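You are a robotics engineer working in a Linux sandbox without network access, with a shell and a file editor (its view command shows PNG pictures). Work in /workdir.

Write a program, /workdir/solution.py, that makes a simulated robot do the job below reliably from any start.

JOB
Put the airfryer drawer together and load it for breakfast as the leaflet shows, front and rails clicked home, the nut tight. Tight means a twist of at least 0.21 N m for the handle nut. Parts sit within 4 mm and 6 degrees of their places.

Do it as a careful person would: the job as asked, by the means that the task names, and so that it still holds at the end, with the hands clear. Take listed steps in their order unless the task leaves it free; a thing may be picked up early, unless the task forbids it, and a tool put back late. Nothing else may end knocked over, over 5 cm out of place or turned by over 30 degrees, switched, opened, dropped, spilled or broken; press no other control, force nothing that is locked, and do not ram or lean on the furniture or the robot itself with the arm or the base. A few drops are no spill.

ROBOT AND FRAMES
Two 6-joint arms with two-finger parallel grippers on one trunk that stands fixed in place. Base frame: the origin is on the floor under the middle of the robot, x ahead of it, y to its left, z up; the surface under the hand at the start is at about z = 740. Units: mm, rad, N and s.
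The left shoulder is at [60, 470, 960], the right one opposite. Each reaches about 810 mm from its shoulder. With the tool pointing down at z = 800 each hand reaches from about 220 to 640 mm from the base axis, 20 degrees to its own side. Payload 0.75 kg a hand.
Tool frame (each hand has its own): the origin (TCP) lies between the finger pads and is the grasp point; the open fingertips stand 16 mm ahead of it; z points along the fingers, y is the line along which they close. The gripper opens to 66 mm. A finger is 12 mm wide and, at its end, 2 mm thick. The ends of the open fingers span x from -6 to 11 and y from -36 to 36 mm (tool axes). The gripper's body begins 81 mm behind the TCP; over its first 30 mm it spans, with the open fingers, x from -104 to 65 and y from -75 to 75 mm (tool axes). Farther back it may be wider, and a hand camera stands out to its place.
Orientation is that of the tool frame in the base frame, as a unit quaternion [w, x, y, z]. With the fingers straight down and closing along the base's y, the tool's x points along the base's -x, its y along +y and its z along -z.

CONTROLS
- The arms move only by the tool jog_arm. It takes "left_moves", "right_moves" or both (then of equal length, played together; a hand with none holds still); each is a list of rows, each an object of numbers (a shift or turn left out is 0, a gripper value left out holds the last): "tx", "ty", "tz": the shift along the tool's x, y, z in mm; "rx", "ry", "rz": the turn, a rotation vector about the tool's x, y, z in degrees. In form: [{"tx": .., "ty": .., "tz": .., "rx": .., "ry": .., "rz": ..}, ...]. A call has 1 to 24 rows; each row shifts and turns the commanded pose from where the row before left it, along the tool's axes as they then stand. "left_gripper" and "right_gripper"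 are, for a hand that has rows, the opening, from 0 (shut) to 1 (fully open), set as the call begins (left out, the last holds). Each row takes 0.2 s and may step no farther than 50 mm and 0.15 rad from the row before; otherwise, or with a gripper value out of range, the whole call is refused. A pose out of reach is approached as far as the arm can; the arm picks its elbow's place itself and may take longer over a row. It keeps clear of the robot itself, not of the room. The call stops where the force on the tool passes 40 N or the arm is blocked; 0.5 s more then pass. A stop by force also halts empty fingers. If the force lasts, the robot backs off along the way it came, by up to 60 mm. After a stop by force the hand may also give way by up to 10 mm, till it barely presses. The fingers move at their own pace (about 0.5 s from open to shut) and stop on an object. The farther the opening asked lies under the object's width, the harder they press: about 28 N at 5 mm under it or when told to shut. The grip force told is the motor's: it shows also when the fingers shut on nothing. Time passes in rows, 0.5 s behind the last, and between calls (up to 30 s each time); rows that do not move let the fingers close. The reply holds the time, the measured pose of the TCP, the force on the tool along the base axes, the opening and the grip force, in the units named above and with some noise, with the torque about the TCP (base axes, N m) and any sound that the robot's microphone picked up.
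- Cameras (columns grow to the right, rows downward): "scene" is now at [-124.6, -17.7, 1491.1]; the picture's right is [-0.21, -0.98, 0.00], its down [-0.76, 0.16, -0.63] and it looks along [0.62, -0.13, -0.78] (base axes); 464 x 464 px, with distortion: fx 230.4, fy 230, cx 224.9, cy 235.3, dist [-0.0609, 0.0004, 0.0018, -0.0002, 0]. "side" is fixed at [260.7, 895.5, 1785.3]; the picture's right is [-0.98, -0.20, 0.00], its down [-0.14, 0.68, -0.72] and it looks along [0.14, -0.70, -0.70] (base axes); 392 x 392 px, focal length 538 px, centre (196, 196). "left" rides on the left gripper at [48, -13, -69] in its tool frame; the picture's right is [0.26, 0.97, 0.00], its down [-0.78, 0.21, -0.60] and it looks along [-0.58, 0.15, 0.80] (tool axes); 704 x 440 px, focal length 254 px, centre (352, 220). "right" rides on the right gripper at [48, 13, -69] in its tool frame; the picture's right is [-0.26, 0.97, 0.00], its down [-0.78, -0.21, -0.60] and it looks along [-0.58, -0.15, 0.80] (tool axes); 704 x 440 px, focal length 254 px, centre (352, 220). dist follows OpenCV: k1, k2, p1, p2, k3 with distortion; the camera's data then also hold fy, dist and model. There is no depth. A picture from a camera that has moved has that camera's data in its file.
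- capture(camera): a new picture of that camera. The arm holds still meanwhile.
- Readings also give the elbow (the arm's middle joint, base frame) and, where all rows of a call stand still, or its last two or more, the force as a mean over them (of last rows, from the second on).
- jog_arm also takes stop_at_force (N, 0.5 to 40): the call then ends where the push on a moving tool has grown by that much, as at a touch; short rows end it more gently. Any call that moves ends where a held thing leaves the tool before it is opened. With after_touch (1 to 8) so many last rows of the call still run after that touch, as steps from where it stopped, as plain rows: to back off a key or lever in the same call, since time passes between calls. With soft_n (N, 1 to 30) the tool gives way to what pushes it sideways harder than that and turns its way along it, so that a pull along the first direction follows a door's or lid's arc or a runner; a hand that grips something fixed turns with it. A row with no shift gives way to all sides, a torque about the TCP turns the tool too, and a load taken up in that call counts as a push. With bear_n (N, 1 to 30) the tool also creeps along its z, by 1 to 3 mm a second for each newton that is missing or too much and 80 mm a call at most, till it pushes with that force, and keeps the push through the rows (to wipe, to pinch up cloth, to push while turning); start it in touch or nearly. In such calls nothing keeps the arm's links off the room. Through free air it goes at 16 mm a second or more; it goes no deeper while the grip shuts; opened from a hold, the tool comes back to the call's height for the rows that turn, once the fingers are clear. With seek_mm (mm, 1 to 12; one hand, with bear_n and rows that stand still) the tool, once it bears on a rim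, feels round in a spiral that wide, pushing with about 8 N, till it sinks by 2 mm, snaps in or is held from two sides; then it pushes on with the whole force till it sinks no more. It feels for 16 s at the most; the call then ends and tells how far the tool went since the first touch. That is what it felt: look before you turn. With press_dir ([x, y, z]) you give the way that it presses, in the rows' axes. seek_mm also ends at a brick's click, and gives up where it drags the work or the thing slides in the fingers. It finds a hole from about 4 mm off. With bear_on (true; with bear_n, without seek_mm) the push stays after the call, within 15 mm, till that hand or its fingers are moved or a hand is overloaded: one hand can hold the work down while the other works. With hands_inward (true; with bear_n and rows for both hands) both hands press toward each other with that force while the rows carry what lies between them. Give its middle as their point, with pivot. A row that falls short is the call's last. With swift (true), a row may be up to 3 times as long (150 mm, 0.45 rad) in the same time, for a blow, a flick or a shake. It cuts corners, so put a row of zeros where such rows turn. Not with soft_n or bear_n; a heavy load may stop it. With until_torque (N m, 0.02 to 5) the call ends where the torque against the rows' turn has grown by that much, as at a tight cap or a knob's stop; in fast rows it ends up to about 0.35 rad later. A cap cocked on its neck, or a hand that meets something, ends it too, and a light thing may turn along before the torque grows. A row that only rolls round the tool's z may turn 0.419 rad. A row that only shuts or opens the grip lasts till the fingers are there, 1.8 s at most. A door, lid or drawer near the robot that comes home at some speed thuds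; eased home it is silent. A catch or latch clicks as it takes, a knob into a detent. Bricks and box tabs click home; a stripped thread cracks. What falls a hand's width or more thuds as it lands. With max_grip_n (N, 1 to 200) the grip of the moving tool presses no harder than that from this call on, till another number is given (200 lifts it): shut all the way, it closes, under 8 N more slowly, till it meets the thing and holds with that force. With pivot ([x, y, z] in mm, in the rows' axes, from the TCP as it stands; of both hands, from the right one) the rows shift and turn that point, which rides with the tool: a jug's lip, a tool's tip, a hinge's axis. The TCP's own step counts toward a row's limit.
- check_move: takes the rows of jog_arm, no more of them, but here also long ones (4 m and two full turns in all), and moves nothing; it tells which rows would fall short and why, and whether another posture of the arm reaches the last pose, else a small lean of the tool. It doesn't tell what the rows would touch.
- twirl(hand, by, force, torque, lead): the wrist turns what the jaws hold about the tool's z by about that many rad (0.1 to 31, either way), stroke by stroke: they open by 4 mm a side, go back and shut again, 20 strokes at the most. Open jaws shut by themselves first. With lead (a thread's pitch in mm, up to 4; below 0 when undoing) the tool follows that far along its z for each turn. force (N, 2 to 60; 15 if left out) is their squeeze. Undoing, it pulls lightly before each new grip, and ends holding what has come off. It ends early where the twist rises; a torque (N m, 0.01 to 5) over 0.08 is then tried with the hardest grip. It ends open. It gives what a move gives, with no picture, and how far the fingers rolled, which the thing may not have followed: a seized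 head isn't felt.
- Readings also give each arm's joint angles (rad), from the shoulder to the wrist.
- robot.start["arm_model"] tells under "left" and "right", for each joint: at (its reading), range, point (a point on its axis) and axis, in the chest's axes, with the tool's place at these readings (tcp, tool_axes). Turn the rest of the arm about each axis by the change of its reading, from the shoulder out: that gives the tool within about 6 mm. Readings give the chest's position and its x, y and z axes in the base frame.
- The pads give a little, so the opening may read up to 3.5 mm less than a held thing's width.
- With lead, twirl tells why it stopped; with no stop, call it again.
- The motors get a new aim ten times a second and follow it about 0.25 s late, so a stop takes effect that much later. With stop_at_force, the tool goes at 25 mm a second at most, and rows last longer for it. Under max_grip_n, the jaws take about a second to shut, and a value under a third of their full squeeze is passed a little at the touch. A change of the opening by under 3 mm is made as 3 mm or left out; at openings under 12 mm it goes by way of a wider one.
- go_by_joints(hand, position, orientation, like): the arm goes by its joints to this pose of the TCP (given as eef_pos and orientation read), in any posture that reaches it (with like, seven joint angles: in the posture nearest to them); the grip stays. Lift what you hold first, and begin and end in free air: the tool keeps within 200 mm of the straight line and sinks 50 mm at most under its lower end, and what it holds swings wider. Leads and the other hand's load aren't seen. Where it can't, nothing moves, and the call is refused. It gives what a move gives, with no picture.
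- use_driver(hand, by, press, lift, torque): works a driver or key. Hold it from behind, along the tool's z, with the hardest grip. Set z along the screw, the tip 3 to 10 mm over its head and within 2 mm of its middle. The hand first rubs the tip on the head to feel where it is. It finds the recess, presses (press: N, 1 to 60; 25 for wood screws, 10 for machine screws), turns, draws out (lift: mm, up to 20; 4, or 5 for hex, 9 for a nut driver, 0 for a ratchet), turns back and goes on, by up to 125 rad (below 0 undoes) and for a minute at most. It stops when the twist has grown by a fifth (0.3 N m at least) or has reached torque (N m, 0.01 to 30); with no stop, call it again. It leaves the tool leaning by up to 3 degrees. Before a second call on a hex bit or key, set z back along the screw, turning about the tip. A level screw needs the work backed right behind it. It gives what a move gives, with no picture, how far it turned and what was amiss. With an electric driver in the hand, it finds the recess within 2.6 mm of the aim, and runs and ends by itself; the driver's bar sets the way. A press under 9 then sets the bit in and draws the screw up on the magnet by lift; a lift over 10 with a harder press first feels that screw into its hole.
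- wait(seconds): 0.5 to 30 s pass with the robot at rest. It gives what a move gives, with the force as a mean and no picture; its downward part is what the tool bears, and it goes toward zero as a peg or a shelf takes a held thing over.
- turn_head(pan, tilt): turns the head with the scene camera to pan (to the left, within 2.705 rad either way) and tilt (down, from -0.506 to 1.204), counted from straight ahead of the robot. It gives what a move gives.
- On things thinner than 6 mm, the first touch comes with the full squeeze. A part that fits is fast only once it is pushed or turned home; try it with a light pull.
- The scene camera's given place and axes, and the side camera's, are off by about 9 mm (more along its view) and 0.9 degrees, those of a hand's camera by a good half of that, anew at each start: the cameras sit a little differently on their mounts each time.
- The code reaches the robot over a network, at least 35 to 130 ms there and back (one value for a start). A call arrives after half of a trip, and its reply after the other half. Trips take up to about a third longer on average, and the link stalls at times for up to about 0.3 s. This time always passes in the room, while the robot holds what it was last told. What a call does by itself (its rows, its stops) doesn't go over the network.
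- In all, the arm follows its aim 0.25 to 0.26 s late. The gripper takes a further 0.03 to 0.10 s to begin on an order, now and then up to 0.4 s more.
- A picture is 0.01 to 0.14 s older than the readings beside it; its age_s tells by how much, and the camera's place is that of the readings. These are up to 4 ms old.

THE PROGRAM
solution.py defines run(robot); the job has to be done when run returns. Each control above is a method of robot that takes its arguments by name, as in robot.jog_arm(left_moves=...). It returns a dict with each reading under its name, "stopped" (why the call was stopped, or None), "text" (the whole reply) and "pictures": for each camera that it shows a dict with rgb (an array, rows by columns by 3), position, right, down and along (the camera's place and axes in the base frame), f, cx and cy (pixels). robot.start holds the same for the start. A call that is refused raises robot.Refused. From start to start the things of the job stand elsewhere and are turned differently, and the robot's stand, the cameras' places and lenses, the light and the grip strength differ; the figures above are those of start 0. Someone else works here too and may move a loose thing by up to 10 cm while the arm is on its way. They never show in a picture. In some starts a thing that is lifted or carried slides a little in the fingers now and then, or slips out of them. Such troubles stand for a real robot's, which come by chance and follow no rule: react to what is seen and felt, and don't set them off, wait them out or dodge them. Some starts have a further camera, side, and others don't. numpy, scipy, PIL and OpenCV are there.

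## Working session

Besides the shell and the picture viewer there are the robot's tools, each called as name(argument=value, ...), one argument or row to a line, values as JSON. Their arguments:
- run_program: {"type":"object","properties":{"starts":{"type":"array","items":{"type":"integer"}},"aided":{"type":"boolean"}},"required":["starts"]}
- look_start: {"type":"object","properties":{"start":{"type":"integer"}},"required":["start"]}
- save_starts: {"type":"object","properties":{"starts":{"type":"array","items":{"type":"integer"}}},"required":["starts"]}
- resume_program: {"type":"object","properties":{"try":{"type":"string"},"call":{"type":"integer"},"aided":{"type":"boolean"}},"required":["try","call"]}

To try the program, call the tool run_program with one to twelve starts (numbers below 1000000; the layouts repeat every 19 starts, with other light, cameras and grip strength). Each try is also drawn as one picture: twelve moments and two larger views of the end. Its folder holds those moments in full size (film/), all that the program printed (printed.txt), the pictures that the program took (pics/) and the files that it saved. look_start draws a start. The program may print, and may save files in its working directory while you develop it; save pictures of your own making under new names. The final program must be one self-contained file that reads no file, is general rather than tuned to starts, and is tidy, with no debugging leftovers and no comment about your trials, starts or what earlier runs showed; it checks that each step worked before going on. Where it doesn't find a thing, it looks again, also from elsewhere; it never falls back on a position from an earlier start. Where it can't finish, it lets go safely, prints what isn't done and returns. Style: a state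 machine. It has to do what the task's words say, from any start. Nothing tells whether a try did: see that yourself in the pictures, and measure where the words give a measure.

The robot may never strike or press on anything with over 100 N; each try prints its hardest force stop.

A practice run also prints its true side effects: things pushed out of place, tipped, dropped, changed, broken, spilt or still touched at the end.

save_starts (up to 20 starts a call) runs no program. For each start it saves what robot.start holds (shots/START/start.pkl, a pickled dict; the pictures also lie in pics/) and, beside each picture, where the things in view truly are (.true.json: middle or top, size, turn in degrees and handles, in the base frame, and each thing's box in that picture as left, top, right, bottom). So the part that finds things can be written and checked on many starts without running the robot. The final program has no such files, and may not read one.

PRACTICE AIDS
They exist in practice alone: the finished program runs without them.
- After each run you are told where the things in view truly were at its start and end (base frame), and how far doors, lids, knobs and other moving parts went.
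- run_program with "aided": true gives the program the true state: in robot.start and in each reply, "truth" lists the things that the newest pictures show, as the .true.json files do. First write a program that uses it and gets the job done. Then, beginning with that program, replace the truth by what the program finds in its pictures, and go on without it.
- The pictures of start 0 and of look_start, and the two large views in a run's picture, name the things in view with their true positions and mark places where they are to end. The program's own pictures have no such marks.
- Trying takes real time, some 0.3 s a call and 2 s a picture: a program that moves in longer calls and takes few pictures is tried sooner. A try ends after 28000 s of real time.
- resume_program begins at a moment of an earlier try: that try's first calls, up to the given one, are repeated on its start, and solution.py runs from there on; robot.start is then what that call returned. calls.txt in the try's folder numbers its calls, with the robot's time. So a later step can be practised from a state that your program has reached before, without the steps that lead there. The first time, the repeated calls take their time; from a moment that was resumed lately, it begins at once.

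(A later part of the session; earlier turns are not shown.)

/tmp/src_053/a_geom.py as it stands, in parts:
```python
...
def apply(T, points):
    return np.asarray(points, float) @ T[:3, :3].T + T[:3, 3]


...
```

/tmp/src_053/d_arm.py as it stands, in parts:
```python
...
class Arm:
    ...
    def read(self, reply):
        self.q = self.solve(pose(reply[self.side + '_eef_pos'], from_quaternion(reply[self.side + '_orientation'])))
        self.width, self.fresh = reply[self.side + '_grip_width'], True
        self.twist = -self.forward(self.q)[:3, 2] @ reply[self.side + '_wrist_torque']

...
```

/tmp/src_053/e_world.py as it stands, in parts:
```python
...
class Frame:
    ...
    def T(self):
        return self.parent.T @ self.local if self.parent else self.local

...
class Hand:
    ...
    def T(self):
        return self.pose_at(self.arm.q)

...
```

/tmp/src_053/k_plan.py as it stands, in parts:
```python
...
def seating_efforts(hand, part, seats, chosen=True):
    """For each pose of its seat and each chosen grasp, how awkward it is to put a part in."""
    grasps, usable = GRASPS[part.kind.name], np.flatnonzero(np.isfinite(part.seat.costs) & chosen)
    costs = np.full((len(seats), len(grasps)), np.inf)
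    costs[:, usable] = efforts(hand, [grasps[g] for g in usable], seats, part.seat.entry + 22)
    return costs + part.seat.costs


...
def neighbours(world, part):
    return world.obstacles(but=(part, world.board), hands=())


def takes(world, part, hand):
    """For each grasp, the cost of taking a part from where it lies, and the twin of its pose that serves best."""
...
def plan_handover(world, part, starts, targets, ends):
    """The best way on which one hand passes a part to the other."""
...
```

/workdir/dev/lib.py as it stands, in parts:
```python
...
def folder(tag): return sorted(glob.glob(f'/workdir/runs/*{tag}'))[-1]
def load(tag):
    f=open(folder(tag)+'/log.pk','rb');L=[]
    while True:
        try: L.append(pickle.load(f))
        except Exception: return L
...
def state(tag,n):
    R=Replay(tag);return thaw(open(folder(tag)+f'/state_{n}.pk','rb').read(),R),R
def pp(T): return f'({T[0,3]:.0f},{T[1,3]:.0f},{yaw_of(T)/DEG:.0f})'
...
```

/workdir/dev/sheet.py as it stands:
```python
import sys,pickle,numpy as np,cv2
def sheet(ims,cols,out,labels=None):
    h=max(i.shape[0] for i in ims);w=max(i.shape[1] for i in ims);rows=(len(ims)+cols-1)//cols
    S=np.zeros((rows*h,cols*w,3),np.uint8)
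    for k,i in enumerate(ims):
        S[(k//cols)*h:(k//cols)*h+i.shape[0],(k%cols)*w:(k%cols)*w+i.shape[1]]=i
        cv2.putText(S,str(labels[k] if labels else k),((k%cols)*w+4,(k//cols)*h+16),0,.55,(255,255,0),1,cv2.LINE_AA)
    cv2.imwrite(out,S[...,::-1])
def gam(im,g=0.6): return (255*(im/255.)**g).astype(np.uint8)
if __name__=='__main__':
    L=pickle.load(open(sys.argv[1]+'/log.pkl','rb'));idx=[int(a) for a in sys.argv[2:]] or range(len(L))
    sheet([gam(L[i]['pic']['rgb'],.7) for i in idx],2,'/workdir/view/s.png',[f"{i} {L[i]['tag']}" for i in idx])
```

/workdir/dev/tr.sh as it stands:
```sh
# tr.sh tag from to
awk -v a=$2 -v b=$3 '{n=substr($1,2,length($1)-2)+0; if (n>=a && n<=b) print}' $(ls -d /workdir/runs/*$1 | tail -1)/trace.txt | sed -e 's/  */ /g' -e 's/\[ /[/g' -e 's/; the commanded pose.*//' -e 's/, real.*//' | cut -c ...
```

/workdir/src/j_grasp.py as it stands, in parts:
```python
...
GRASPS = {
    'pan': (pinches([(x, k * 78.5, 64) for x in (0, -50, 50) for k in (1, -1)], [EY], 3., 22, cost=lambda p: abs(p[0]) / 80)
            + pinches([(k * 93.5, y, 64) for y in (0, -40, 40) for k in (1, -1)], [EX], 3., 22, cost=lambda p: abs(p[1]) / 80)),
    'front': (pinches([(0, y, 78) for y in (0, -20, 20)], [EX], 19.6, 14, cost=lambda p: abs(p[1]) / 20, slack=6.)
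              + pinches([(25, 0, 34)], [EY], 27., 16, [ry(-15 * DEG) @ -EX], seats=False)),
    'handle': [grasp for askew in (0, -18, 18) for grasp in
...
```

```bash
cd /workdir/dev; export OMP_NUM_THREADS=1 OPENBLAS_NUM_THREADS=1 PYTHONPATH=.:$PYTHONPATH; grep -E "== (fetch|drag|hand_over)|!!" ../runs/053_start429/trace.txt | awk -F'[][]' '$2<345' | cut -c1-110; sh tr.sh 053_start429 411 433 150; cat > tmp.py <<'E'
from lib import *
import re
tag='053_start429';T=open(folder(tag)+'/trace.txt').read()
for m in list(re.finditer(r'\[(\d+)\] == fetch handle',T))[:3]:
    n=int(m[1]);job,R=state(tag,n);w=job.world;h=w.handle
    print(n,pp(w.pan.T),'handle',pp(h.T),'seat',h.seat.T[:3,3])
    near=neighbours(w,h)
    for hand in w.hands.values():
        s=seating_efforts(hand,h,[h.seat.T])[0];t=takes(w,h,hand)[0]
        print('  ',hand.arm.side,'seat',s.min().round(1),'take',t.min().round(1),'both',(s+t).min().round(1),'shunned',len(hand.shunned))
for e in load(tag):
    if 415<=e[0]<=423:
      r=e[3]
      if e[1]!='capture': print(e[0],e[1],np.array(r['right_eef_pos']),r['right_grip_width'],np.array(r['right_wrist_force']),r.get('heard'))
      else: print(e[0],[(t['centre'],t['yaw'],t['tilt']) for t in r.get('truth',[]) if t['name'] in('fryer pan',)])
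E
python3 tmp.py
```

```text
[33] == fetch rail cost 4.6 left lean 0 at [ 0.  0. 11.] to [505.6 358.7] (94 s, real 224, cpu 39)
[58] == fetch rail cost 10.5 left lean 90 at [40.   2.5 13. ] > handover to [ 619.6 -400. ] (152 s, real 291, 
[73] == hand_over rail (180 s, real 311, cpu 50)
[101] == drag  (232 s, real 382, cpu 60)
[108] == fetch handle cost 11.9 right lean 40 at [32.  0. 13.] > handover to [359.3 267.8] (255 s, real 415, c
[120] == hand_over handle (283 s, real 433, cpu 72)
[145] == drag  (331 s, real 483, cpu 80)
[198] == drag  (405 s, real 567, cpu 92)
[235] == fetch front cost 0.8 right lean 0 at [ 0.   0.  78.5] final (452 s, real 621, cpu 100)
[307] == fetch handle cost 11.1 left lean 0 at [32.  0.  9.] to [384.1 248.5] (548 s, real 723, cpu 111)
[328] == fetch handle cost 13.1 left lean 0 at [32.  0.  9.] to [384.5 230.7] (585 s, real 747, cpu 116)
[411] look l plate:0.79/112 mould:0.75/33 handle:0.77/85 rail:0.67/28 
[411] !! decide: there is no way to put the handle in
[411] == recover (708 s
[411] == arrange (708 s
[411] == drag (708 s
[416] look r pan:0.71/42 front:0.70/64 
[418] look r front:0.71/72 
[422] jog_arm: stopped in row 4 (right hand): the force on the tool passed its limit at 49 N (the readings are from after the 
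[423] jog_arm: stopped in row 6 (right hand): the force on the tool passed its limit at 48 N (the readings are from after the 
[423] !! drag: the right hand was stopped: stopped in row 6 (right hand): the force on the tool passed its limit at 48 N (the readings are from after 
[423] == recover (746 s
[424] == arrange (749 s
[424] == drag (749 s
[428] look r pan:0.57/29 front:0.76/65 
[430] look r pan:0.43/29 front:0.76/67 
[431] jog_arm: stopped in row 5 (right hand): the force on the tool passed its limit at 40 N (the readings are from after the 
[432] jog_arm: stopped in row 8 (right hand): the force on the tool passed its limit at 48 N (the readings are from after the 
[432] !! drag: the right hand was stopped: stopped in row 8 (right hand): the force on the tool passed its limit at 48 N (the readings are from after 
[432] == recover (767 s
[433] == arrange (770 s
[433] == drag (770 s
108 (568,-47,72) handle (394,-130,-78) seat [ 544.2  -270.18  793.22]
   left seat inf take inf both inf shunned 0
   right seat 0.0 take 0.0 both 0.1 shunned 0
307 (429,-5,-64) handle (361,268,-33) seat [ 486.82 -125.71  801.63]
   left seat inf take 0.0 both inf shunned 0
   right seat 0.1 take inf both inf shunned 0
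328 (429,-5,-64) handle (385,248,-30) seat [ 486.9  -125.82  801.64]
   left seat inf take 0.0 both inf shunned 0
   right seat 0.1 take inf both inf shunned 0
415 jog_arm [470.6 -94.1 904.4] 25.1 [-6.8 -6.6 -2.1] None
416 [([440.0, -14.0, 789.0], -64.0, 0)]
417 jog_arm [476.4 -91.5 856.3] 25.3 [-9.4 -8.8  9.2] None
418 [([440.0, -14.0, 789.0], -64.0, 0)]
419 jog_arm [476.9 -91.1 856.2] 25.8 [-11.6  -9.   19.8] None
420 jog_arm [477.3 -90.7 856.1] 25.8 [-21.6 -18.6  22.2] None
421 jog_arm [477.6 -90.7 856. ] 26.0 [-19.4 -17.   30.4] None
422 jog_arm [477.1 -90.9 856.2] 25.1 [6.3 4.7 2.5] None
423 jog_arm [477.5 -90.6 856.2] 25.1 [7.2 6.1 2.3] None
```

```bash
cd /workdir/dev; export OMP_NUM_THREADS=1 OPENBLAS_NUM_THREADS=1 PYTHONPATH=.:$PYTHONPATH; cat > tmp.py <<'E'
from lib import *
tag='053_start429'
for n in (307,366):
    job,R=state(tag,n);w=job.world;h=w.handle;G=GRASPS['handle']
    starts={hand:takes(w,h,hand) for hand in w.hands.values()};L,Rr=w.hands['left'],w.hands['right']
    ends={hand:seating_efforts(hand,h,[h.seat.T]) for hand in starts}
    d=lambda g:f'{g.point[0]:.0f},{g.point[2]:.0f}/{np.degrees(np.arctan2(g.T[0,2],-g.T[2,2])):.0f}'
    print('take',[(d(G[g]),round(c,1)) for g,c in enumerate(starts[L][0]) if np.isfinite(c) and G[g].point[0]>60])
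    print('end',[(d(G[g]),round(c,1)) for g,c in enumerate(ends[Rr][0]) if np.isfinite(c) and g<44])
    t=time.time();p=plan_handover(w,h,starts,[h.seat.T],ends);print(p and (p.cost,d(p.grasp),d(p.second)),time.time()-t)
    tips,wrists=np.array([(g.point,apply(g.T,(-20,0,-100))) for g in G]).swapaxes(0,1)
    cr=(np.linalg.norm(tips-tips[:,None],axis=2)<30)|(np.linalg.norm(wrists-wrists[:,None],axis=2)<155)
    ok=[(a,b) for a in np.flatnonzero(np.isfinite(starts[L][0])) for b in np.flatnonzero(np.isfinite(ends[Rr][0])) if not cr[a,b]];print(len(ok),[(d(G[a]),d(G[b])) for a,b in ok[:8]])
E
python3 tmp.py
```

```text
take [('68,10/20', np.float64(0.6)), ('68,10/10', np.float64(0.0)), ('68,10/0', np.float64(0.0)), ('68,10/-10', np.float64(0.0)), ('68,10/-20', np.float64(0.1)), ('68,10/-30', np.float64(0.2))]
end [('32,9/30', np.float64(1.4)), ('32,9/20', np.float64(0.8)), ('32,9/10', np.float64(0.4)), ('32,9/0', np.float64(0.2)), ('32,9/-10', np.float64(0.2)), ('32,9/-20', np.float64(0.4)), ('32,9/-30', np.float64(0.7)), ('32,9/-40', np.float64(1.2)), ('32,9/-50', np.float64(1.9)), ('32,9/-50', np.float64(2.2)), ('32,9/-40', np.float64(1.5)), ('32,9/-30', np.float64(0.9)), ('32,9/-20', np.float64(0.4)), ('32,9/-10', np.float64(0.2)), ('32,9/0', np.float64(0.1)), ('32,9/10', np.float64(0.2)), ('32,9/20', np.float64(0.6)), ('32,9/30', np.float64(2.3)), ('32,13/30', np.float64(2.1)), ('32,13/20', np.float64(1.4)), ('32,13/10', np.float64(1.0)), ('32,13/0', np.float64(0.8)), ('32,13/-10', np.float64(0.8)), ('32,13/-20', np.float64(1.0)), ('32,13/-30', np.float64(1.4)), ('32,13/-40', np.float64(1.9)), ('32,13/-50', np.float64(2.6)), ('32,13/-50', np.float64(2.9)), ('32,13/-40', np.float64(2.1)), ('32,13/-30', np.float64(1.5)), ('32,13/-20', np.float64(1.1)), ('32,13/-10', np.float64(0.8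)), ('32,13/0', np.float64(0.8)), ('32,13/10', np.float64(0.9)), ('32,13/20', np.float64(1.3)), ('32,13/30', np.float64(2.6))]
None 0.22668123245239258
18 [('68,10/-20', '32,9/30'), ('68,10/-20', '32,13/30'), ('68,10/-20', '32,9/30'), ('68,10/-20', '32,13/30'), ('68,10/-20', '32,9/30'), ('68,10/-20', '32,13/30'), ('68,10/-30', '32,9/20'), ('68,10/-30', '32,9/30')]
take [('68,10/40', np.float64(2.0)), ('68,10/20', np.float64(0.4)), ('68,10/10', np.float64(0.0)), ('68,10/0', np.float64(0.0)), ('68,10/-20', np.float64(1.1)), ('68,10/-10', np.float64(0.5)), ('68,10/0', np.float64(0.5)), ('68,10/10', np.float64(0.4)), ('68,10/20', np.float64(0.7)), ('68,10/40', np.float64(1.5))]
end [('32,9/30', np.float64(1.4)), ('32,9/20', np.float64(0.8)), ('32,9/10', np.float64(0.4)), ('32,9/0', np.float64(0.2)), ('32,9/-10', np.float64(0.2)), ('32,9/-20', np.float64(0.4)), ('32,9/-30', np.float64(0.7)), ('32,9/-40', np.float64(1.2)), ('32,9/-50', np.float64(1.9)), ('32,9/-50', np.float64(2.2)), ('32,9/-40', np.float64(1.5)), ('32,9/-30', np.float64(0.9)), ('32,9/-20', np.float64(0.4)), ('32,9/-10', np.float64(0.2)), ('32,9/0', np.float64(0.1)), ('32,9/10', np.float64(0.2)), ('32,9/20', np.float64(0.6)), ('32,9/30', np.float64(2.3)), ('32,13/30', np.float64(2.1)), ('32,13/20', np.float64(1.4)), ('32,13/10', np.float64(1.0)), ('32,13/0', np.float64(0.8)), ('32,13/-10', np.float64(0.8)), ('32,13/-20', np.float64(1.0)), ('32,13/-30', np.float64(1.4)), ('32,13/-40', np.float64(1.9)), ('32,13/-50', np.float64(2.6)), ('32,13/-50', np.float64(2.9)), ('32,13/-40', np.float64(2.1)), ('32,13/-30', np.float64(1.5)), ('32,13/-20', np.float64(1.1)), ('32,13/-10', np.float64(0.8)), ('32,13/0', np.float64(0.8)), ('32,13/10', np.float64(0.9)), ('32,13/20', np.float64(1.3)), ('32,13/30', np.float64(2.6))]
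None 0.18955779075622559
0 []
```

```bash
cd /workdir/dev; ls; wc -l src/*.py; cat src/k_plan.py
```

```text
__pycache__
bears.py
build.py
clicks.py
col.py
crop.py
det0.py
det1.py
drags.py
e1.py
ed.py
ends.py
ex.py
f.sh
falls.py
fin0.py
fin1.pkl
fin1.py
fit0.pkl
fit0.py
fit1.pkl
fit1.py
kin0.py
kin1.py
kin2.py
kin3.py
lay.py
leaf.py
lib.py
lint.py
mix.py
mkstate.py
nutlog.py
ov0.py
pall.sh
plan0.py
plates.py
plot.py
resid.py
resid2.py
resume.txt
rl.py
seeks.py
servo0.py
servo1.py
servo2.py
servo3.py
shapes0.py
sheet.py
show.py
slips.py
stat0.py
stiff.py
stop.txt
t_body.py
t_collect.py
t_front.py
t_handle.py
t_log.py
t_nut.py
t_nut2.py
t_pan.py
t_servo.py
t_stair.py
tmp.py
tmp2.py
tr.sh
views.py
why.pywc: 'src/*.py': No such file or directory
cat: src/k_plan.py: No such file or directory
```

```bash
cd /workdir; ls; wc -l src/*.py; cat src/k_plan.py
```

```text
dev
pics
runs
shots
solution.py
src
start0
view
   104 src/a_geom.py
   153 src/b_shape.py
   144 src/c_parts.py
   188 src/d_arm.py
   216 src/e_world.py
   222 src/f_sight.py
   119 src/g_world.py
   341 src/h_find.py
   159 src/i_move.py
    65 src/j_grasp.py
   403 src/k_plan.py
   373 src/l_hands.py
   481 src/m_job.py
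  2968 total
# ---------------------------------------------------------------- planning how a part gets to its place

REGRASP = 3.
FAN = np.array([rz(a)[:2, 0] for a in np.arange(16) * np.pi / 8], np.float32)


class Plan:
    """A hand takes a part with a grasp, perhaps passes it on at a meeting, and it ends at target."""

    def __init__(self, cost, part, hand, grasp, twin, target, meeting=None, second=None):
        self.cost, self.part, self.hand, self.grasp, self.start = cost, part, hand, grasp, part.T @ twin
        self.target, self.meeting, self.second, self.final = target, meeting, second, False


def cheapest(*plans):
    return min((plan for plan in plans if plan), key=lambda plan: plan.cost, default=None)


def in_order(costs, most):
    """The indices of the lowest finite costs, the lowest first."""
    order = np.argsort(costs, axis=None)[:most]
    return zip(*np.unravel_index(order[np.isfinite(costs.ravel()[order])], costs.shape))


def efforts(hand, grasps, poses, rise, taking=False):
    """For each pose of a part and each grasp, how awkward it is to hold or take the part there, and so high above."""
    T = np.asarray(poses)[:, None] @ np.array([grasp.take if taking else grasp.T for grasp in grasps])
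    costs, near = np.full(T.shape[:2], np.inf), hand.arm.stretch(T) < REACH
    costs[near] = strain(hand, T[near])
    if rise:
        costs[near] += np.where(np.isfinite(strain(hand, lifted(T[near], rise))), 0, np.inf)
    return costs


def try_seats(world):
    """Notes for each seat the cost of each grasp, by the room that the parts before it leave to the fingers."""
    near = [(world.pan.shape, np.eye(4))]
    for part in world.leaflet:
        T, costs = part.seat.on(np.eye(4)), []
        for grasp in GRASPS[part.kind.name]:
            room = min(least_gap(hand_bodies(backed(T @ grasp.T, way), grasp.release), near, 6., 1.) for way in (0, 25))
            costs.append(grasp.cost + (6 - room) / 4 if grasp.seats and room >= 1 else np.inf)
        part.seat.costs = np.array(costs)
        near.append((part.shape, T))


def seating_efforts(hand, part, seats, chosen=True):
    """For each pose of its seat and each chosen grasp, how awkward it is to put a part in."""
    grasps, usable = GRASPS[part.kind.name], np.flatnonzero(np.isfinite(part.seat.costs) & chosen)
    costs = np.full((len(seats), len(grasps)), np.inf)
    costs[:, usable] = efforts(hand, [grasps[g] for g in usable], seats, part.seat.entry + 22)
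    return costs + part.seat.costs


def tightness(world, hand, part, T, grasp, near, taking=False):
    """A cost for how little room the fingers have to take or leave a part at T; infinite if there is none."""
    room, tool, width = (6., T @ grasp.take, grasp.opening) if taking else (6., T @ grasp.T, grasp.release)
    for way in (0, 25):
        bodies = hand.bodies(backed(tool, way), width)
        room = least_gap(bodies, near, room, .5)
        if room < .5 or not world.clear(bodies, [(world.board.shape, world.board.T)] + [(part.shape, T)] * (not grasp.inside), .2):
            return np.inf
    return (6 - room) / 4


def neighbours(world, part):
    return world.obstacles(but=(part, world.board), hands=())


def takes(world, part, hand):
    """For each grasp, the cost of taking a part from where it lies, and the twin of its pose that serves best."""
    grasps, twins, known, near = GRASPS[part.kind.name], part.kind.twins, {}, neighbours(world, part)
    if part.carried:
        return np.array([0 if grasp is hand.grasp else np.inf for grasp in grasps]), twins[:1] * len(grasps)
    costs = .5 * efforts(hand, grasps, part.T @ np.array(twins), 35, taking=True)
    for k, g in zip(*np.nonzero(np.isfinite(costs))):
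        key = np.round(twins[k] @ grasps[g].take + .0123, 2).tobytes()
        if key not in known:
            known[key] = tightness(world, hand, part, part.T @ twins[k], grasps[g], near, taking=True)
        costs[k, g] += known[key]
    return costs.min(0), [twins[k] for k in costs.argmin(0)]


def plan_direct(world, part, starts, targets, ends):
    """The best way for one hand; starts holds what takes tells, and ends the costs by target and grasp, for each hand."""
    grasps, near, best = GRASPS[part.kind.name], neighbours(world, part), None
    for hand, (costs, twins) in starts.items():
        total = costs + ends[hand]
        for t, g in in_order(total, 250):
            if best and total[t, g] >= best.cost:
                break
            cost = total[t, g] + tightness(world, hand, part, targets[t], grasps[g], near)
            if np.isfinite(cost):
                best = cheapest(best, Plan(cost, part, hand, grasps[g], twins[g], targets[t]))
    return best


def meetings(part):
    """Poses of a part in the air between the hands."""
    return np.array([pose((x, 0, 960), rz(yaw * DEG) @ ry(pitch * DEG) @ rx(roll * DEG)) @ pose(-part.kind.middle)
                     for x in (330, 400) for yaw in range(0, 360, 30) for pitch in (-25, 0, 25) for roll in range(0, 360, 45)])


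def plan_handover(world, part, starts, targets, ends):
    """The best way on which one hand passes a part to the other."""
    grasps, places, near, best = GRASPS[part.kind.name], meetings(part), neighbours(world, part), None
    there = {hand: efforts(hand, grasps, places, 0) for hand in world.hands.values()}
    tips, wrists = np.array([(grasp.point, apply(grasp.T, (-20, 0, -100))) for grasp in grasps]).swapaxes(0, 1)
    crowded = (np.linalg.norm(tips - tips[:, None], axis=2) < 30) | (np.linalg.norm(wrists - wrists[:, None], axis=2) < 155)
    for giver, (costs, twins) in starts.items():
        taker = world.other(giver)
        giving, taking = there[giver] + costs, there[taker] + ends[taker].min(0) + REGRASP
        pairs = np.array([(column[:, None] + taking).min(0) for column in giving.T])
        for a, b in in_order(np.where(crowded, np.inf, pairs), 1500):
            if best and pairs[a, b] >= best.cost:
                break
            first, second = grasps[a], grasps[b]
            place = places[np.argmin(giving[:, a] + taking[:, b])]
            if all(least_gap(giver.bodies(backed(place @ first.T, one), first.opening),
                             taker.bodies(backed(place @ second.T, other), second.opening), 12, 12) >= 12
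                   for one, other in ((0, 0), (0, 30), (30, 0))):
                for t, in in_order(ends[taker][:, b], 10):
                    cost = (pairs[a, b] + ends[taker][t, b] - ends[taker][:, b].min()
                            + tightness(world, taker, part, targets[t], second, near))
                    if np.isfinite(cost):
                        best = cheapest(best, Plan(cost, part, giver, first, twins[a], targets[t], place, second))
    return best


def plan_way(world, part, starts, targets, ends):
    plan = plan_direct(world, part, starts, targets, ends)
    if part.kind.passable and (plan is None or plan.cost > REGRASP + 1):
        plan = cheapest(plan, plan_handover(world, part, starts, targets, ends))
    return plan


def ground(corners, step=12.):
    """Points all over the ground that lies under a convex body."""
    rim = cv2.convexHull(corners[:, :2].astype(np.float32))[:, 0].astype(float)
    edge = np.vstack([np.linspace(a, b, int(np.linalg.norm(b - a) / step) + 2)[:-1] for a, b in zip(rim, np.roll(rim, -1, 0))])
    points = np.vstack([edge.mean(0) + (edge - edge.mean(0)) * share for share in (1, .66, .33)])
    return points[np.unique(np.round(points / step * 2), axis=0, return_index=True)[1]]


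def grounds(world, but):
    """The ground that each loose part takes up, and the rack."""
    taken = {part: ground(apply(part.T, part.shape.all)) for part in world.parts
             if part.found and part is not but and not part.rides_on(but) and not part.carried}
    taken[world.board] = ground(apply(world.board.T, np.vstack(world.board.shape.corners[1:])))
    return taken


def ground_gaps(corners, poses, points):
    """How far the ground under a convex body keeps from points, in each of many upright poses."""
    reach = (corners[:, :2] @ FAN.T).max(0).astype(np.float32)
    gaps = []
    for T in np.array_split(poses, len(poses) * len(points) // 20000 + 1):
        local = ((points - T[:, None, :2, 3]) @ T[:, :2, :2]).astype(np.float32)
        gaps.append((np.tensordot(FAN, local, (1, 2)) - reach[:, None, None]).max(0).min(1))
    return np.concatenate(gaps)


def free_spots(world, part, reserved):
    """Upright poses of a part on the board that are clear of the others and of reserved ground, and a cost for each."""
    B, taken = world.board.T, [reserved, *grounds(world, part).values()]
    corners = .75 * box(*np.c_[part.shape.low, part.shape.high].ravel())
    draws, found = world.rng.uniform(-1, 1, (4000, 3)) * [*BOARD_HALF, np.pi], []
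    for scatter in (1., .5, 0.):
        seen_as = nudged(part.kind.rests[0][0], np.c_[draws[:, :2], np.zeros((len(draws), 3)), draws[:, 2]])
        on_board = corners @ seen_as[:, :2, :3].transpose(0, 2, 1) + seen_as[:, None, :2, 3]
        usable = np.all(np.abs(on_board) < BOARD_HALF - 10, (1, 2)) & ((B @ seen_as)[:, 0, 3] < 630)
        draws, poses = draws[usable], B @ seen_as[usable]
        room = np.min([ground_gaps(part.shape.all, poses, points) for points in taken], 0)
        found += [(T, np.square(max(0, 45 - gap) / 18)) for T, gap in zip(poses, room) if gap > 12]
        if len(found) > 300:
            break
        best = draws[distinct(draws * [1, 1, part.shape.radius], room, 30, 60)]
        draws = np.repeat(best, 25, 0) + world.rng.normal(size=(25 * len(best), 3)) * scatter * [15, 15, .25]
    if part.carried and part.came_from is not None:
        found.append((part.came_from, 8.))
    found = sorted(found, key=lambda spot: spot[1])[:400]
    return np.array([T for T, _ in found]), np.array([cost for _, cost in found])


def plan_aside(world, part, starts, seatings, reserved, station):
    """The best way to set a part down upright where it is out of the way, and easily taken once the pan is at its station."""
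    spots, costs = free_spots(world, part, reserved)
    if not len(spots):
        return None
    grasps, hands = GRASPS[part.kind.name], list(starts)
    there = {hand: .5 * efforts(hand, grasps, spots, 35) for hand in hands}
    by_detour = min(each.min() for each in seatings.values()) + 2 * REGRASP
    onward = np.array([there[hand] + np.minimum(seatings[hand], by_detour) for hand in hands])
    near = [(world.pan.shape, station)] + [(other.shape, other.seat.on(station)) for other in world.leaflet[:world.leaflet.index(part)][:2]]
    for k, spot in enumerate(spots):
        costs[k] += next((onward[h, k, g] for h, g in in_order(onward[:, k], 8)
                          if least_gap(hands[h].bodies(spot @ grasps[g].take, grasps[g].opening), near, 12., 12.) >= 12), np.inf)
    from_above = [grasp.cost if grasp.T[2, 2] < -.3 else np.inf for grasp in grasps]
    return plan_way(world, part, starts, spots, {hand: there[hand] + from_above + costs[:, None] for hand in hands})


def on_its_face(part):
    return part.kind.name == 'front' and part.parent is None and part.T[2, 0] < -.9


def rocking(T):
    """The poses of a front that lies on its face at T as it is rocked back over the edge of its boss."""
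    edge, heading = np.array([37.5, 0, 22.5]), rz(np.arctan2(-T[0, 1], T[1, 1]))
    foot = np.r_[apply(T, edge)[:2], apply(T, KINDS['front'].shape.all)[:, 2].min()]
    return [T] + [pose(foot, heading @ ry(tilt * DEG)) @ pose(-edge) for tilt in range(90, 49, -10)]


def poking(T, poke):
    """The poses of the tool whose fingertips rock it so."""
    return np.array([pose(apply(step, poke.point) - apply(T, poke.point)) @ backed(T @ poke.T, 6) for step in rocking(T)])


def plan_rocking(world, front):
    """The best way to rock back a front that lies on its face, where no grasp takes it."""
    near, end = neighbours(world, front), rocking(front.T)[-1]
    if front.detours > 5 or least_gap([(front.shape, end)], near, 6., 6.) < 6:
        return None
    plans = [Plan(poke.cost + strain(hand, tools).max(), front, hand, poke, np.eye(4), end)
             for hand in world.hands.values() for poke in POKES for tools in [poking(front.T, poke)]
             if all(world.clear(hand.bodies(T, 0.), near, 6.) for T in tools)]
    return cheapest(*(plan for plan in plans if np.isfinite(plan.cost)))


def plan_clearing(world, part, way, wanted=()):
    """The best way to take a part out of the way on which the pan is to be dragged, and off other ground that is wanted."""
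    if on_its_face(part):
        return plan_rocking(world, part)
    starts = {hand: takes(world, part, hand) for hand in world.hands.values()}
    seatings = {hand: np.minimum(seating_efforts(hand, part, [part.seat.on(way[-1])]), 20) for hand in starts}
    reserved = np.vstack([ground(apply(T, world.pan.shape.all), 25) for T in way] + [drawer_ground(way[-1], part), *wanted])
    return plan_aside(world, part, starts, seatings, reserved, way[-1])


def plan_fitting(world, part):
    """The best way to put a part into its seat, or else somewhere from where it can be put there."""
    if on_its_face(part):
        return plan_rocking(world, part)
    starts, near = {hand: takes(world, part, hand) for hand in world.hands.values()}, neighbours(world, part)
    seatings = {hand: seating_efforts(hand, part, [part.seat.T]) for hand in starts}
    for hand, costs in seatings.items():
        for g in np.flatnonzero(np.isfinite(costs)):
            costs[0, g] += np.inf if np.isinf(tightness(world, hand, part, part.seat.T, GRASPS[part.kind.name][g], near)) else 0
    plan = plan_way(world, part, starts, [part.seat.T], seatings)
    if plan:
        plan.final = True
    if part.detours < 6 and (plan is None or plan.cost > REGRASP + min(costs.min() for costs in seatings.values()) + 1):
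        detour = plan_aside(world, part, starts, seatings, drawer_ground(world.pan.T, part), world.pan.T)
        if detour:
            detour.cost += REGRASP + 2 * part.detours
        plan = cheapest(plan, detour)
    return plan


def plan_making_room(world, part):
    """The best way to take away one of the nearest loose parts without which there would be a way for this one."""
    others = [other for other in world.parts if other.found and other.parent is None and other.detours < 4
              and other not in (part, world.pan, *world.spits)]
    plan, hidden = None, []
    for other in sorted(others, key=lambda other: np.linalg.norm(other.middle - part.middle)):
        hidden.append(other)
        other.found = False
        plan = plan_fitting(world, part)
        if plan:
            break
    for other in hidden:
        other.found = True
    if plan is None:
        return None
    wanted = [ground(apply(T, part.shape.all)) for T in (plan.start, plan.target)]
    hidden.sort(key=lambda other: ground_gaps(other.shape.all, other.T[None], np.vstack(wanted))[0])
    return next(filter(None, (plan_clearing(world, other, [world.pan.T], wanted) for other in hidden[:3])), None)


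# ---------------------------------------------------------------- planning where the pan goes

DRAWER = np.vstack([box(-95, 118, -85, 85, 0, 1), box(118, 222, -20, 20, 0, 1)])
STRIDE, SWING, FIRST_DRAG, SECOND_DRAG = 20., 15 * DEG, 1.2, 14.
CLEARING = {'rail': 1., 'mould': 2., 'nut': 2., 'handle': 2.5, 'front': 9., 'plate': 5., 'spit': 30., 'board': 99.}
DETOUR = {'rail': .5, 'mould': 3., 'nut': 3., 'handle': 3., 'front': 4., 'plate': 8., 'spit': 6.}


def elbow_room(part):
    """How far a loose part should lie from the drawer."""
    return 42. if part.kind.name == 'rail' else 16.


def drawer_ground(T, part):
    """The ground on which a part is not to be put with the drawer at T."""
    return ground(apply(T, (DRAWER[:, None] + np.c_[FAN, np.zeros(len(FAN))] * (elbow_room(part) - 8)).reshape(-1, 3)))


def nut_grips(seat):
    """The two poses of the tool from which the nut is turned, with the fingers clear of the front."""
    return np.array([seat @ pose((0, 0, 13), rz(a) @ DOWN) @ pose(-PAD * UP) for a in (np.pi, 0)])


def fitting_costs(world, part, poses):
    """How awkward it would be to put a part in with the pan in each of many poses, with one grasp or by a detour."""
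    seats, least, direct, anyhow = part.seat.on(poses), part.seat.costs.min(), [], []
    hands = sorted(world.hands.values(), key=lambda hand: np.linalg.norm(hand.arm.shoulder - part.middle))
    all_round = part.kind.period == 0 or not part.found
    for hand in hands[:1] if all_round else hands:
        taking = np.where(part.seat.costs < least + 1.05, 0, np.inf) if all_round else takes(world, part, hand)[0]
        seating = seating_efforts(hand, part, seats, np.isfinite(taking) | (part.seat.costs < least + 1.05))
        direct.append((taking + seating).min(1))
        anyhow.append(seating.min(1))
    return np.minimum(np.min(direct, 0), np.min(anyhow, 0) + DETOUR[part.kind.name] * (1 + part.stuck)) - least


def station_costs(world, poses):
    """How awkward the work that is left would be with the pan in each of many poses. It may be dragged on before it is loaded."""
    building, costs = (sum((np.minimum(fitting_costs(world, part, poses), 25 * (1 + part.stuck)) * (1.5 if part.seat.feel else 1)
                            for part in parts if not part.seated), np.zeros(len(poses)))
                       for parts in (world.leaflet[:3], world.leaflet[3:]))
    if not world.nut_tight:
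        grips = nut_grips(world.nut.seat.on(poses))
        turning = np.min([strain(hand, grips).min(0) for hand in world.hands.values()], 0)
        costs = np.minimum(costs, costs.min() + SECOND_DRAG + (costs - costs.min()) / 20) + building + np.minimum(turning, 30)
    seen_as = inv(world.board.T) @ poses
    pressed = np.array([(112, 0, 0), (-70, 78, 0), (70, 78, 0), (-70, -78, 0), (70, -78, 0)])[:, None]
    beyond = np.abs(np.sum(seen_as[:, :2, :3] * pressed[:, None], -1) + seen_as[:, :2, 3]) - BOARD_HALF
    return costs + np.maximum(beyond.max((0, 2)) + 4, 0) / 3


def plan_drag(world, fixed, reluctance, hemmed=None):
    """The way on which the pan is best dragged to where both hands can work in it, or else away from a part that it
    hems in, and the parts that are in that way."""
    pan, start = world.pan, world.pan.T
    origin = np.r_[start[:2, 3], yaw_of(start)]
    xs = range(min(0, int((355 - origin[0]) / STRIDE)), max(3, int((520 - origin[0]) / STRIDE) + 1))
    ys = range(min(-3, int((-160 - origin[1]) / STRIDE)), max(3, int((160 - origin[1]) / STRIDE)) + 1)
    nodes = list(itertools.product(xs, ys, range(24)))
    index, places = {node: k for k, node in enumerate(nodes)}, origin + np.array(nodes) * [STRIDE, STRIDE, SWING]
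    poses = nudged(pose((0, 0, BOARD_TOP)), np.c_[places[:, :2], np.zeros((len(nodes), 3)), places[:, 2]])
    first, taken = index[0, 0, 0], grounds(world, pan)
    body = np.vstack([apply(inv(start) @ thing.T, thing.shape.all) for thing in world.things if thing is pan or thing.rides_on(pan)])
    gone = np.linalg.norm(places[:, :2] - origin[:2], axis=1) + 100 * np.abs(wrap(places[:, 2] - origin[2]))
    gaps = np.array([ground_gaps(body, poses, points) for points in taken.values()])
    blocked, narrow = gaps < np.minimum(16, gaps[:, first, None] - 1 + .05 * gone), np.clip(1 - gaps / 36, 0, 1)
    behind = np.max((inv(world.board.T) @ poses)[:, 1] @ np.c_[body, np.ones(len(body))].T, 1)
    allowed = (behind < max(behind[first] + 5, BOARD_HALF[1] + 40)) & (places[:, 0] < max(origin[0], 600) + 1)
    if hemmed:
        stations = np.flatnonzero(gaps[list(taken).index(hemmed)] > 55)
        endings, crowded = dict.fromkeys(stations, 0.), dict(zip(stations, blocked[:, stations].T))
    else:
        stations = np.flatnonzero((places[:, 0] < 480) & (np.abs(places[:, 1]) < 100) | (np.arange(len(nodes)) == first))
        endings = dict(zip(stations, station_costs(world, poses[stations])))
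        crowded = dict(zip(stations, np.array([ground_gaps(DRAWER, poses[stations], points) < elbow_room(thing)
                                               for thing, points in taken.items()]).T))
    prices = np.array([CLEARING['board' if thing in (*fixed, hemmed) else thing.kind.name] for thing in taken])
    queue, reached, best = [(0., first, first, np.zeros(len(taken), bool))], {}, (np.inf, first, np.zeros(len(taken), bool))
    offers = {first: 0.}
    while queue and queue[0][0] < best[0]:
        cost, k, before, moved = heapq.heappop(queue)
        if k in reached:
            continue
        reached[k] = before
        if k in endings:
            total = cost + endings[k] + prices @ (crowded[k] & ~moved)
            best = (total, k, moved | crowded[k]) if total < best[0] else best
        for step in itertools.product((-1, 0, 1), repeat=3):
            n = index.get((nodes[k][0] + step[0], nodes[k][1] + step[1], (nodes[k][2] + step[2]) % 24))
            if n is not None and n not in reached and allowed[n]:
                far = 1 + max(0, places[n, 0] - 450) / 80
                offer = (cost + .04 * np.hypot(step[0], step[1]) + .07 * far * abs(step[2]) + reluctance * (k == first)
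                         + prices @ (blocked[:, n] & ~moved) + .15 * narrow[:, n] @ ~moved)
                if offer < offers.get(n, np.inf):
                    offers[n] = offer
                    heapq.heappush(queue, (offer, n, k, moved | blocked[:, n]))
    way = [best[1]]
    while way[-1] != first:
        way.append(reached[way[-1]])
    blockers = [thing for thing, moved in zip(taken, best[2]) if moved and thing not in (*fixed, hemmed)]
    return poses[way[::-1]], sorted(blockers, key=lambda thing: -CLEARING[thing.kind.name])


def hems_in(T, part):
    """Whether the pan at T leaves the fingers little room beside a part."""
    return ground_gaps(KINDS['pan'].shape.all, T[None], ground(apply(part.T, part.shape.all)))[0] < 42


def plan_pull(world, way):
    """The hand and the grasp that take the pan farthest along its way, and the part of the way that they cover."""
    pan, near, options = world.pan, neighbours(world, world.pan), []
    for hand in world.hands.values():
        grasps = GRASPS['pan']
        costs = efforts(hand, grasps, way, 5) + [grasp.cost for grasp in grasps]
        costs[0, np.isinf(efforts(hand, grasps, way[:1], 35)[0])] = np.inf
        rolls = hand.arm.solve(way[:, None] @ np.array([grasp.T for grasp in grasps]))
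        costs[1:][np.abs(np.diff(rolls, axis=0)).max(2) > .8] = np.inf
        worst = np.maximum.accumulate(costs)
        merits = .5 * worst - np.arange(len(way))[:, None] * 4 / len(way)
        for k, g in in_order(merits[1:], 400):
            options.append((merits[k + 1, g], len(options), hand, grasps[g], k + 2))
    for _, _, hand, grasp, n in sorted(options):
        if all(np.isfinite(tightness(world, hand, pan, T, grasp, near, taking=True)) for T in way[:n]):
            return hand, grasp, way[1:n]
    raise Trouble('neither hand can get hold of the pan')
```

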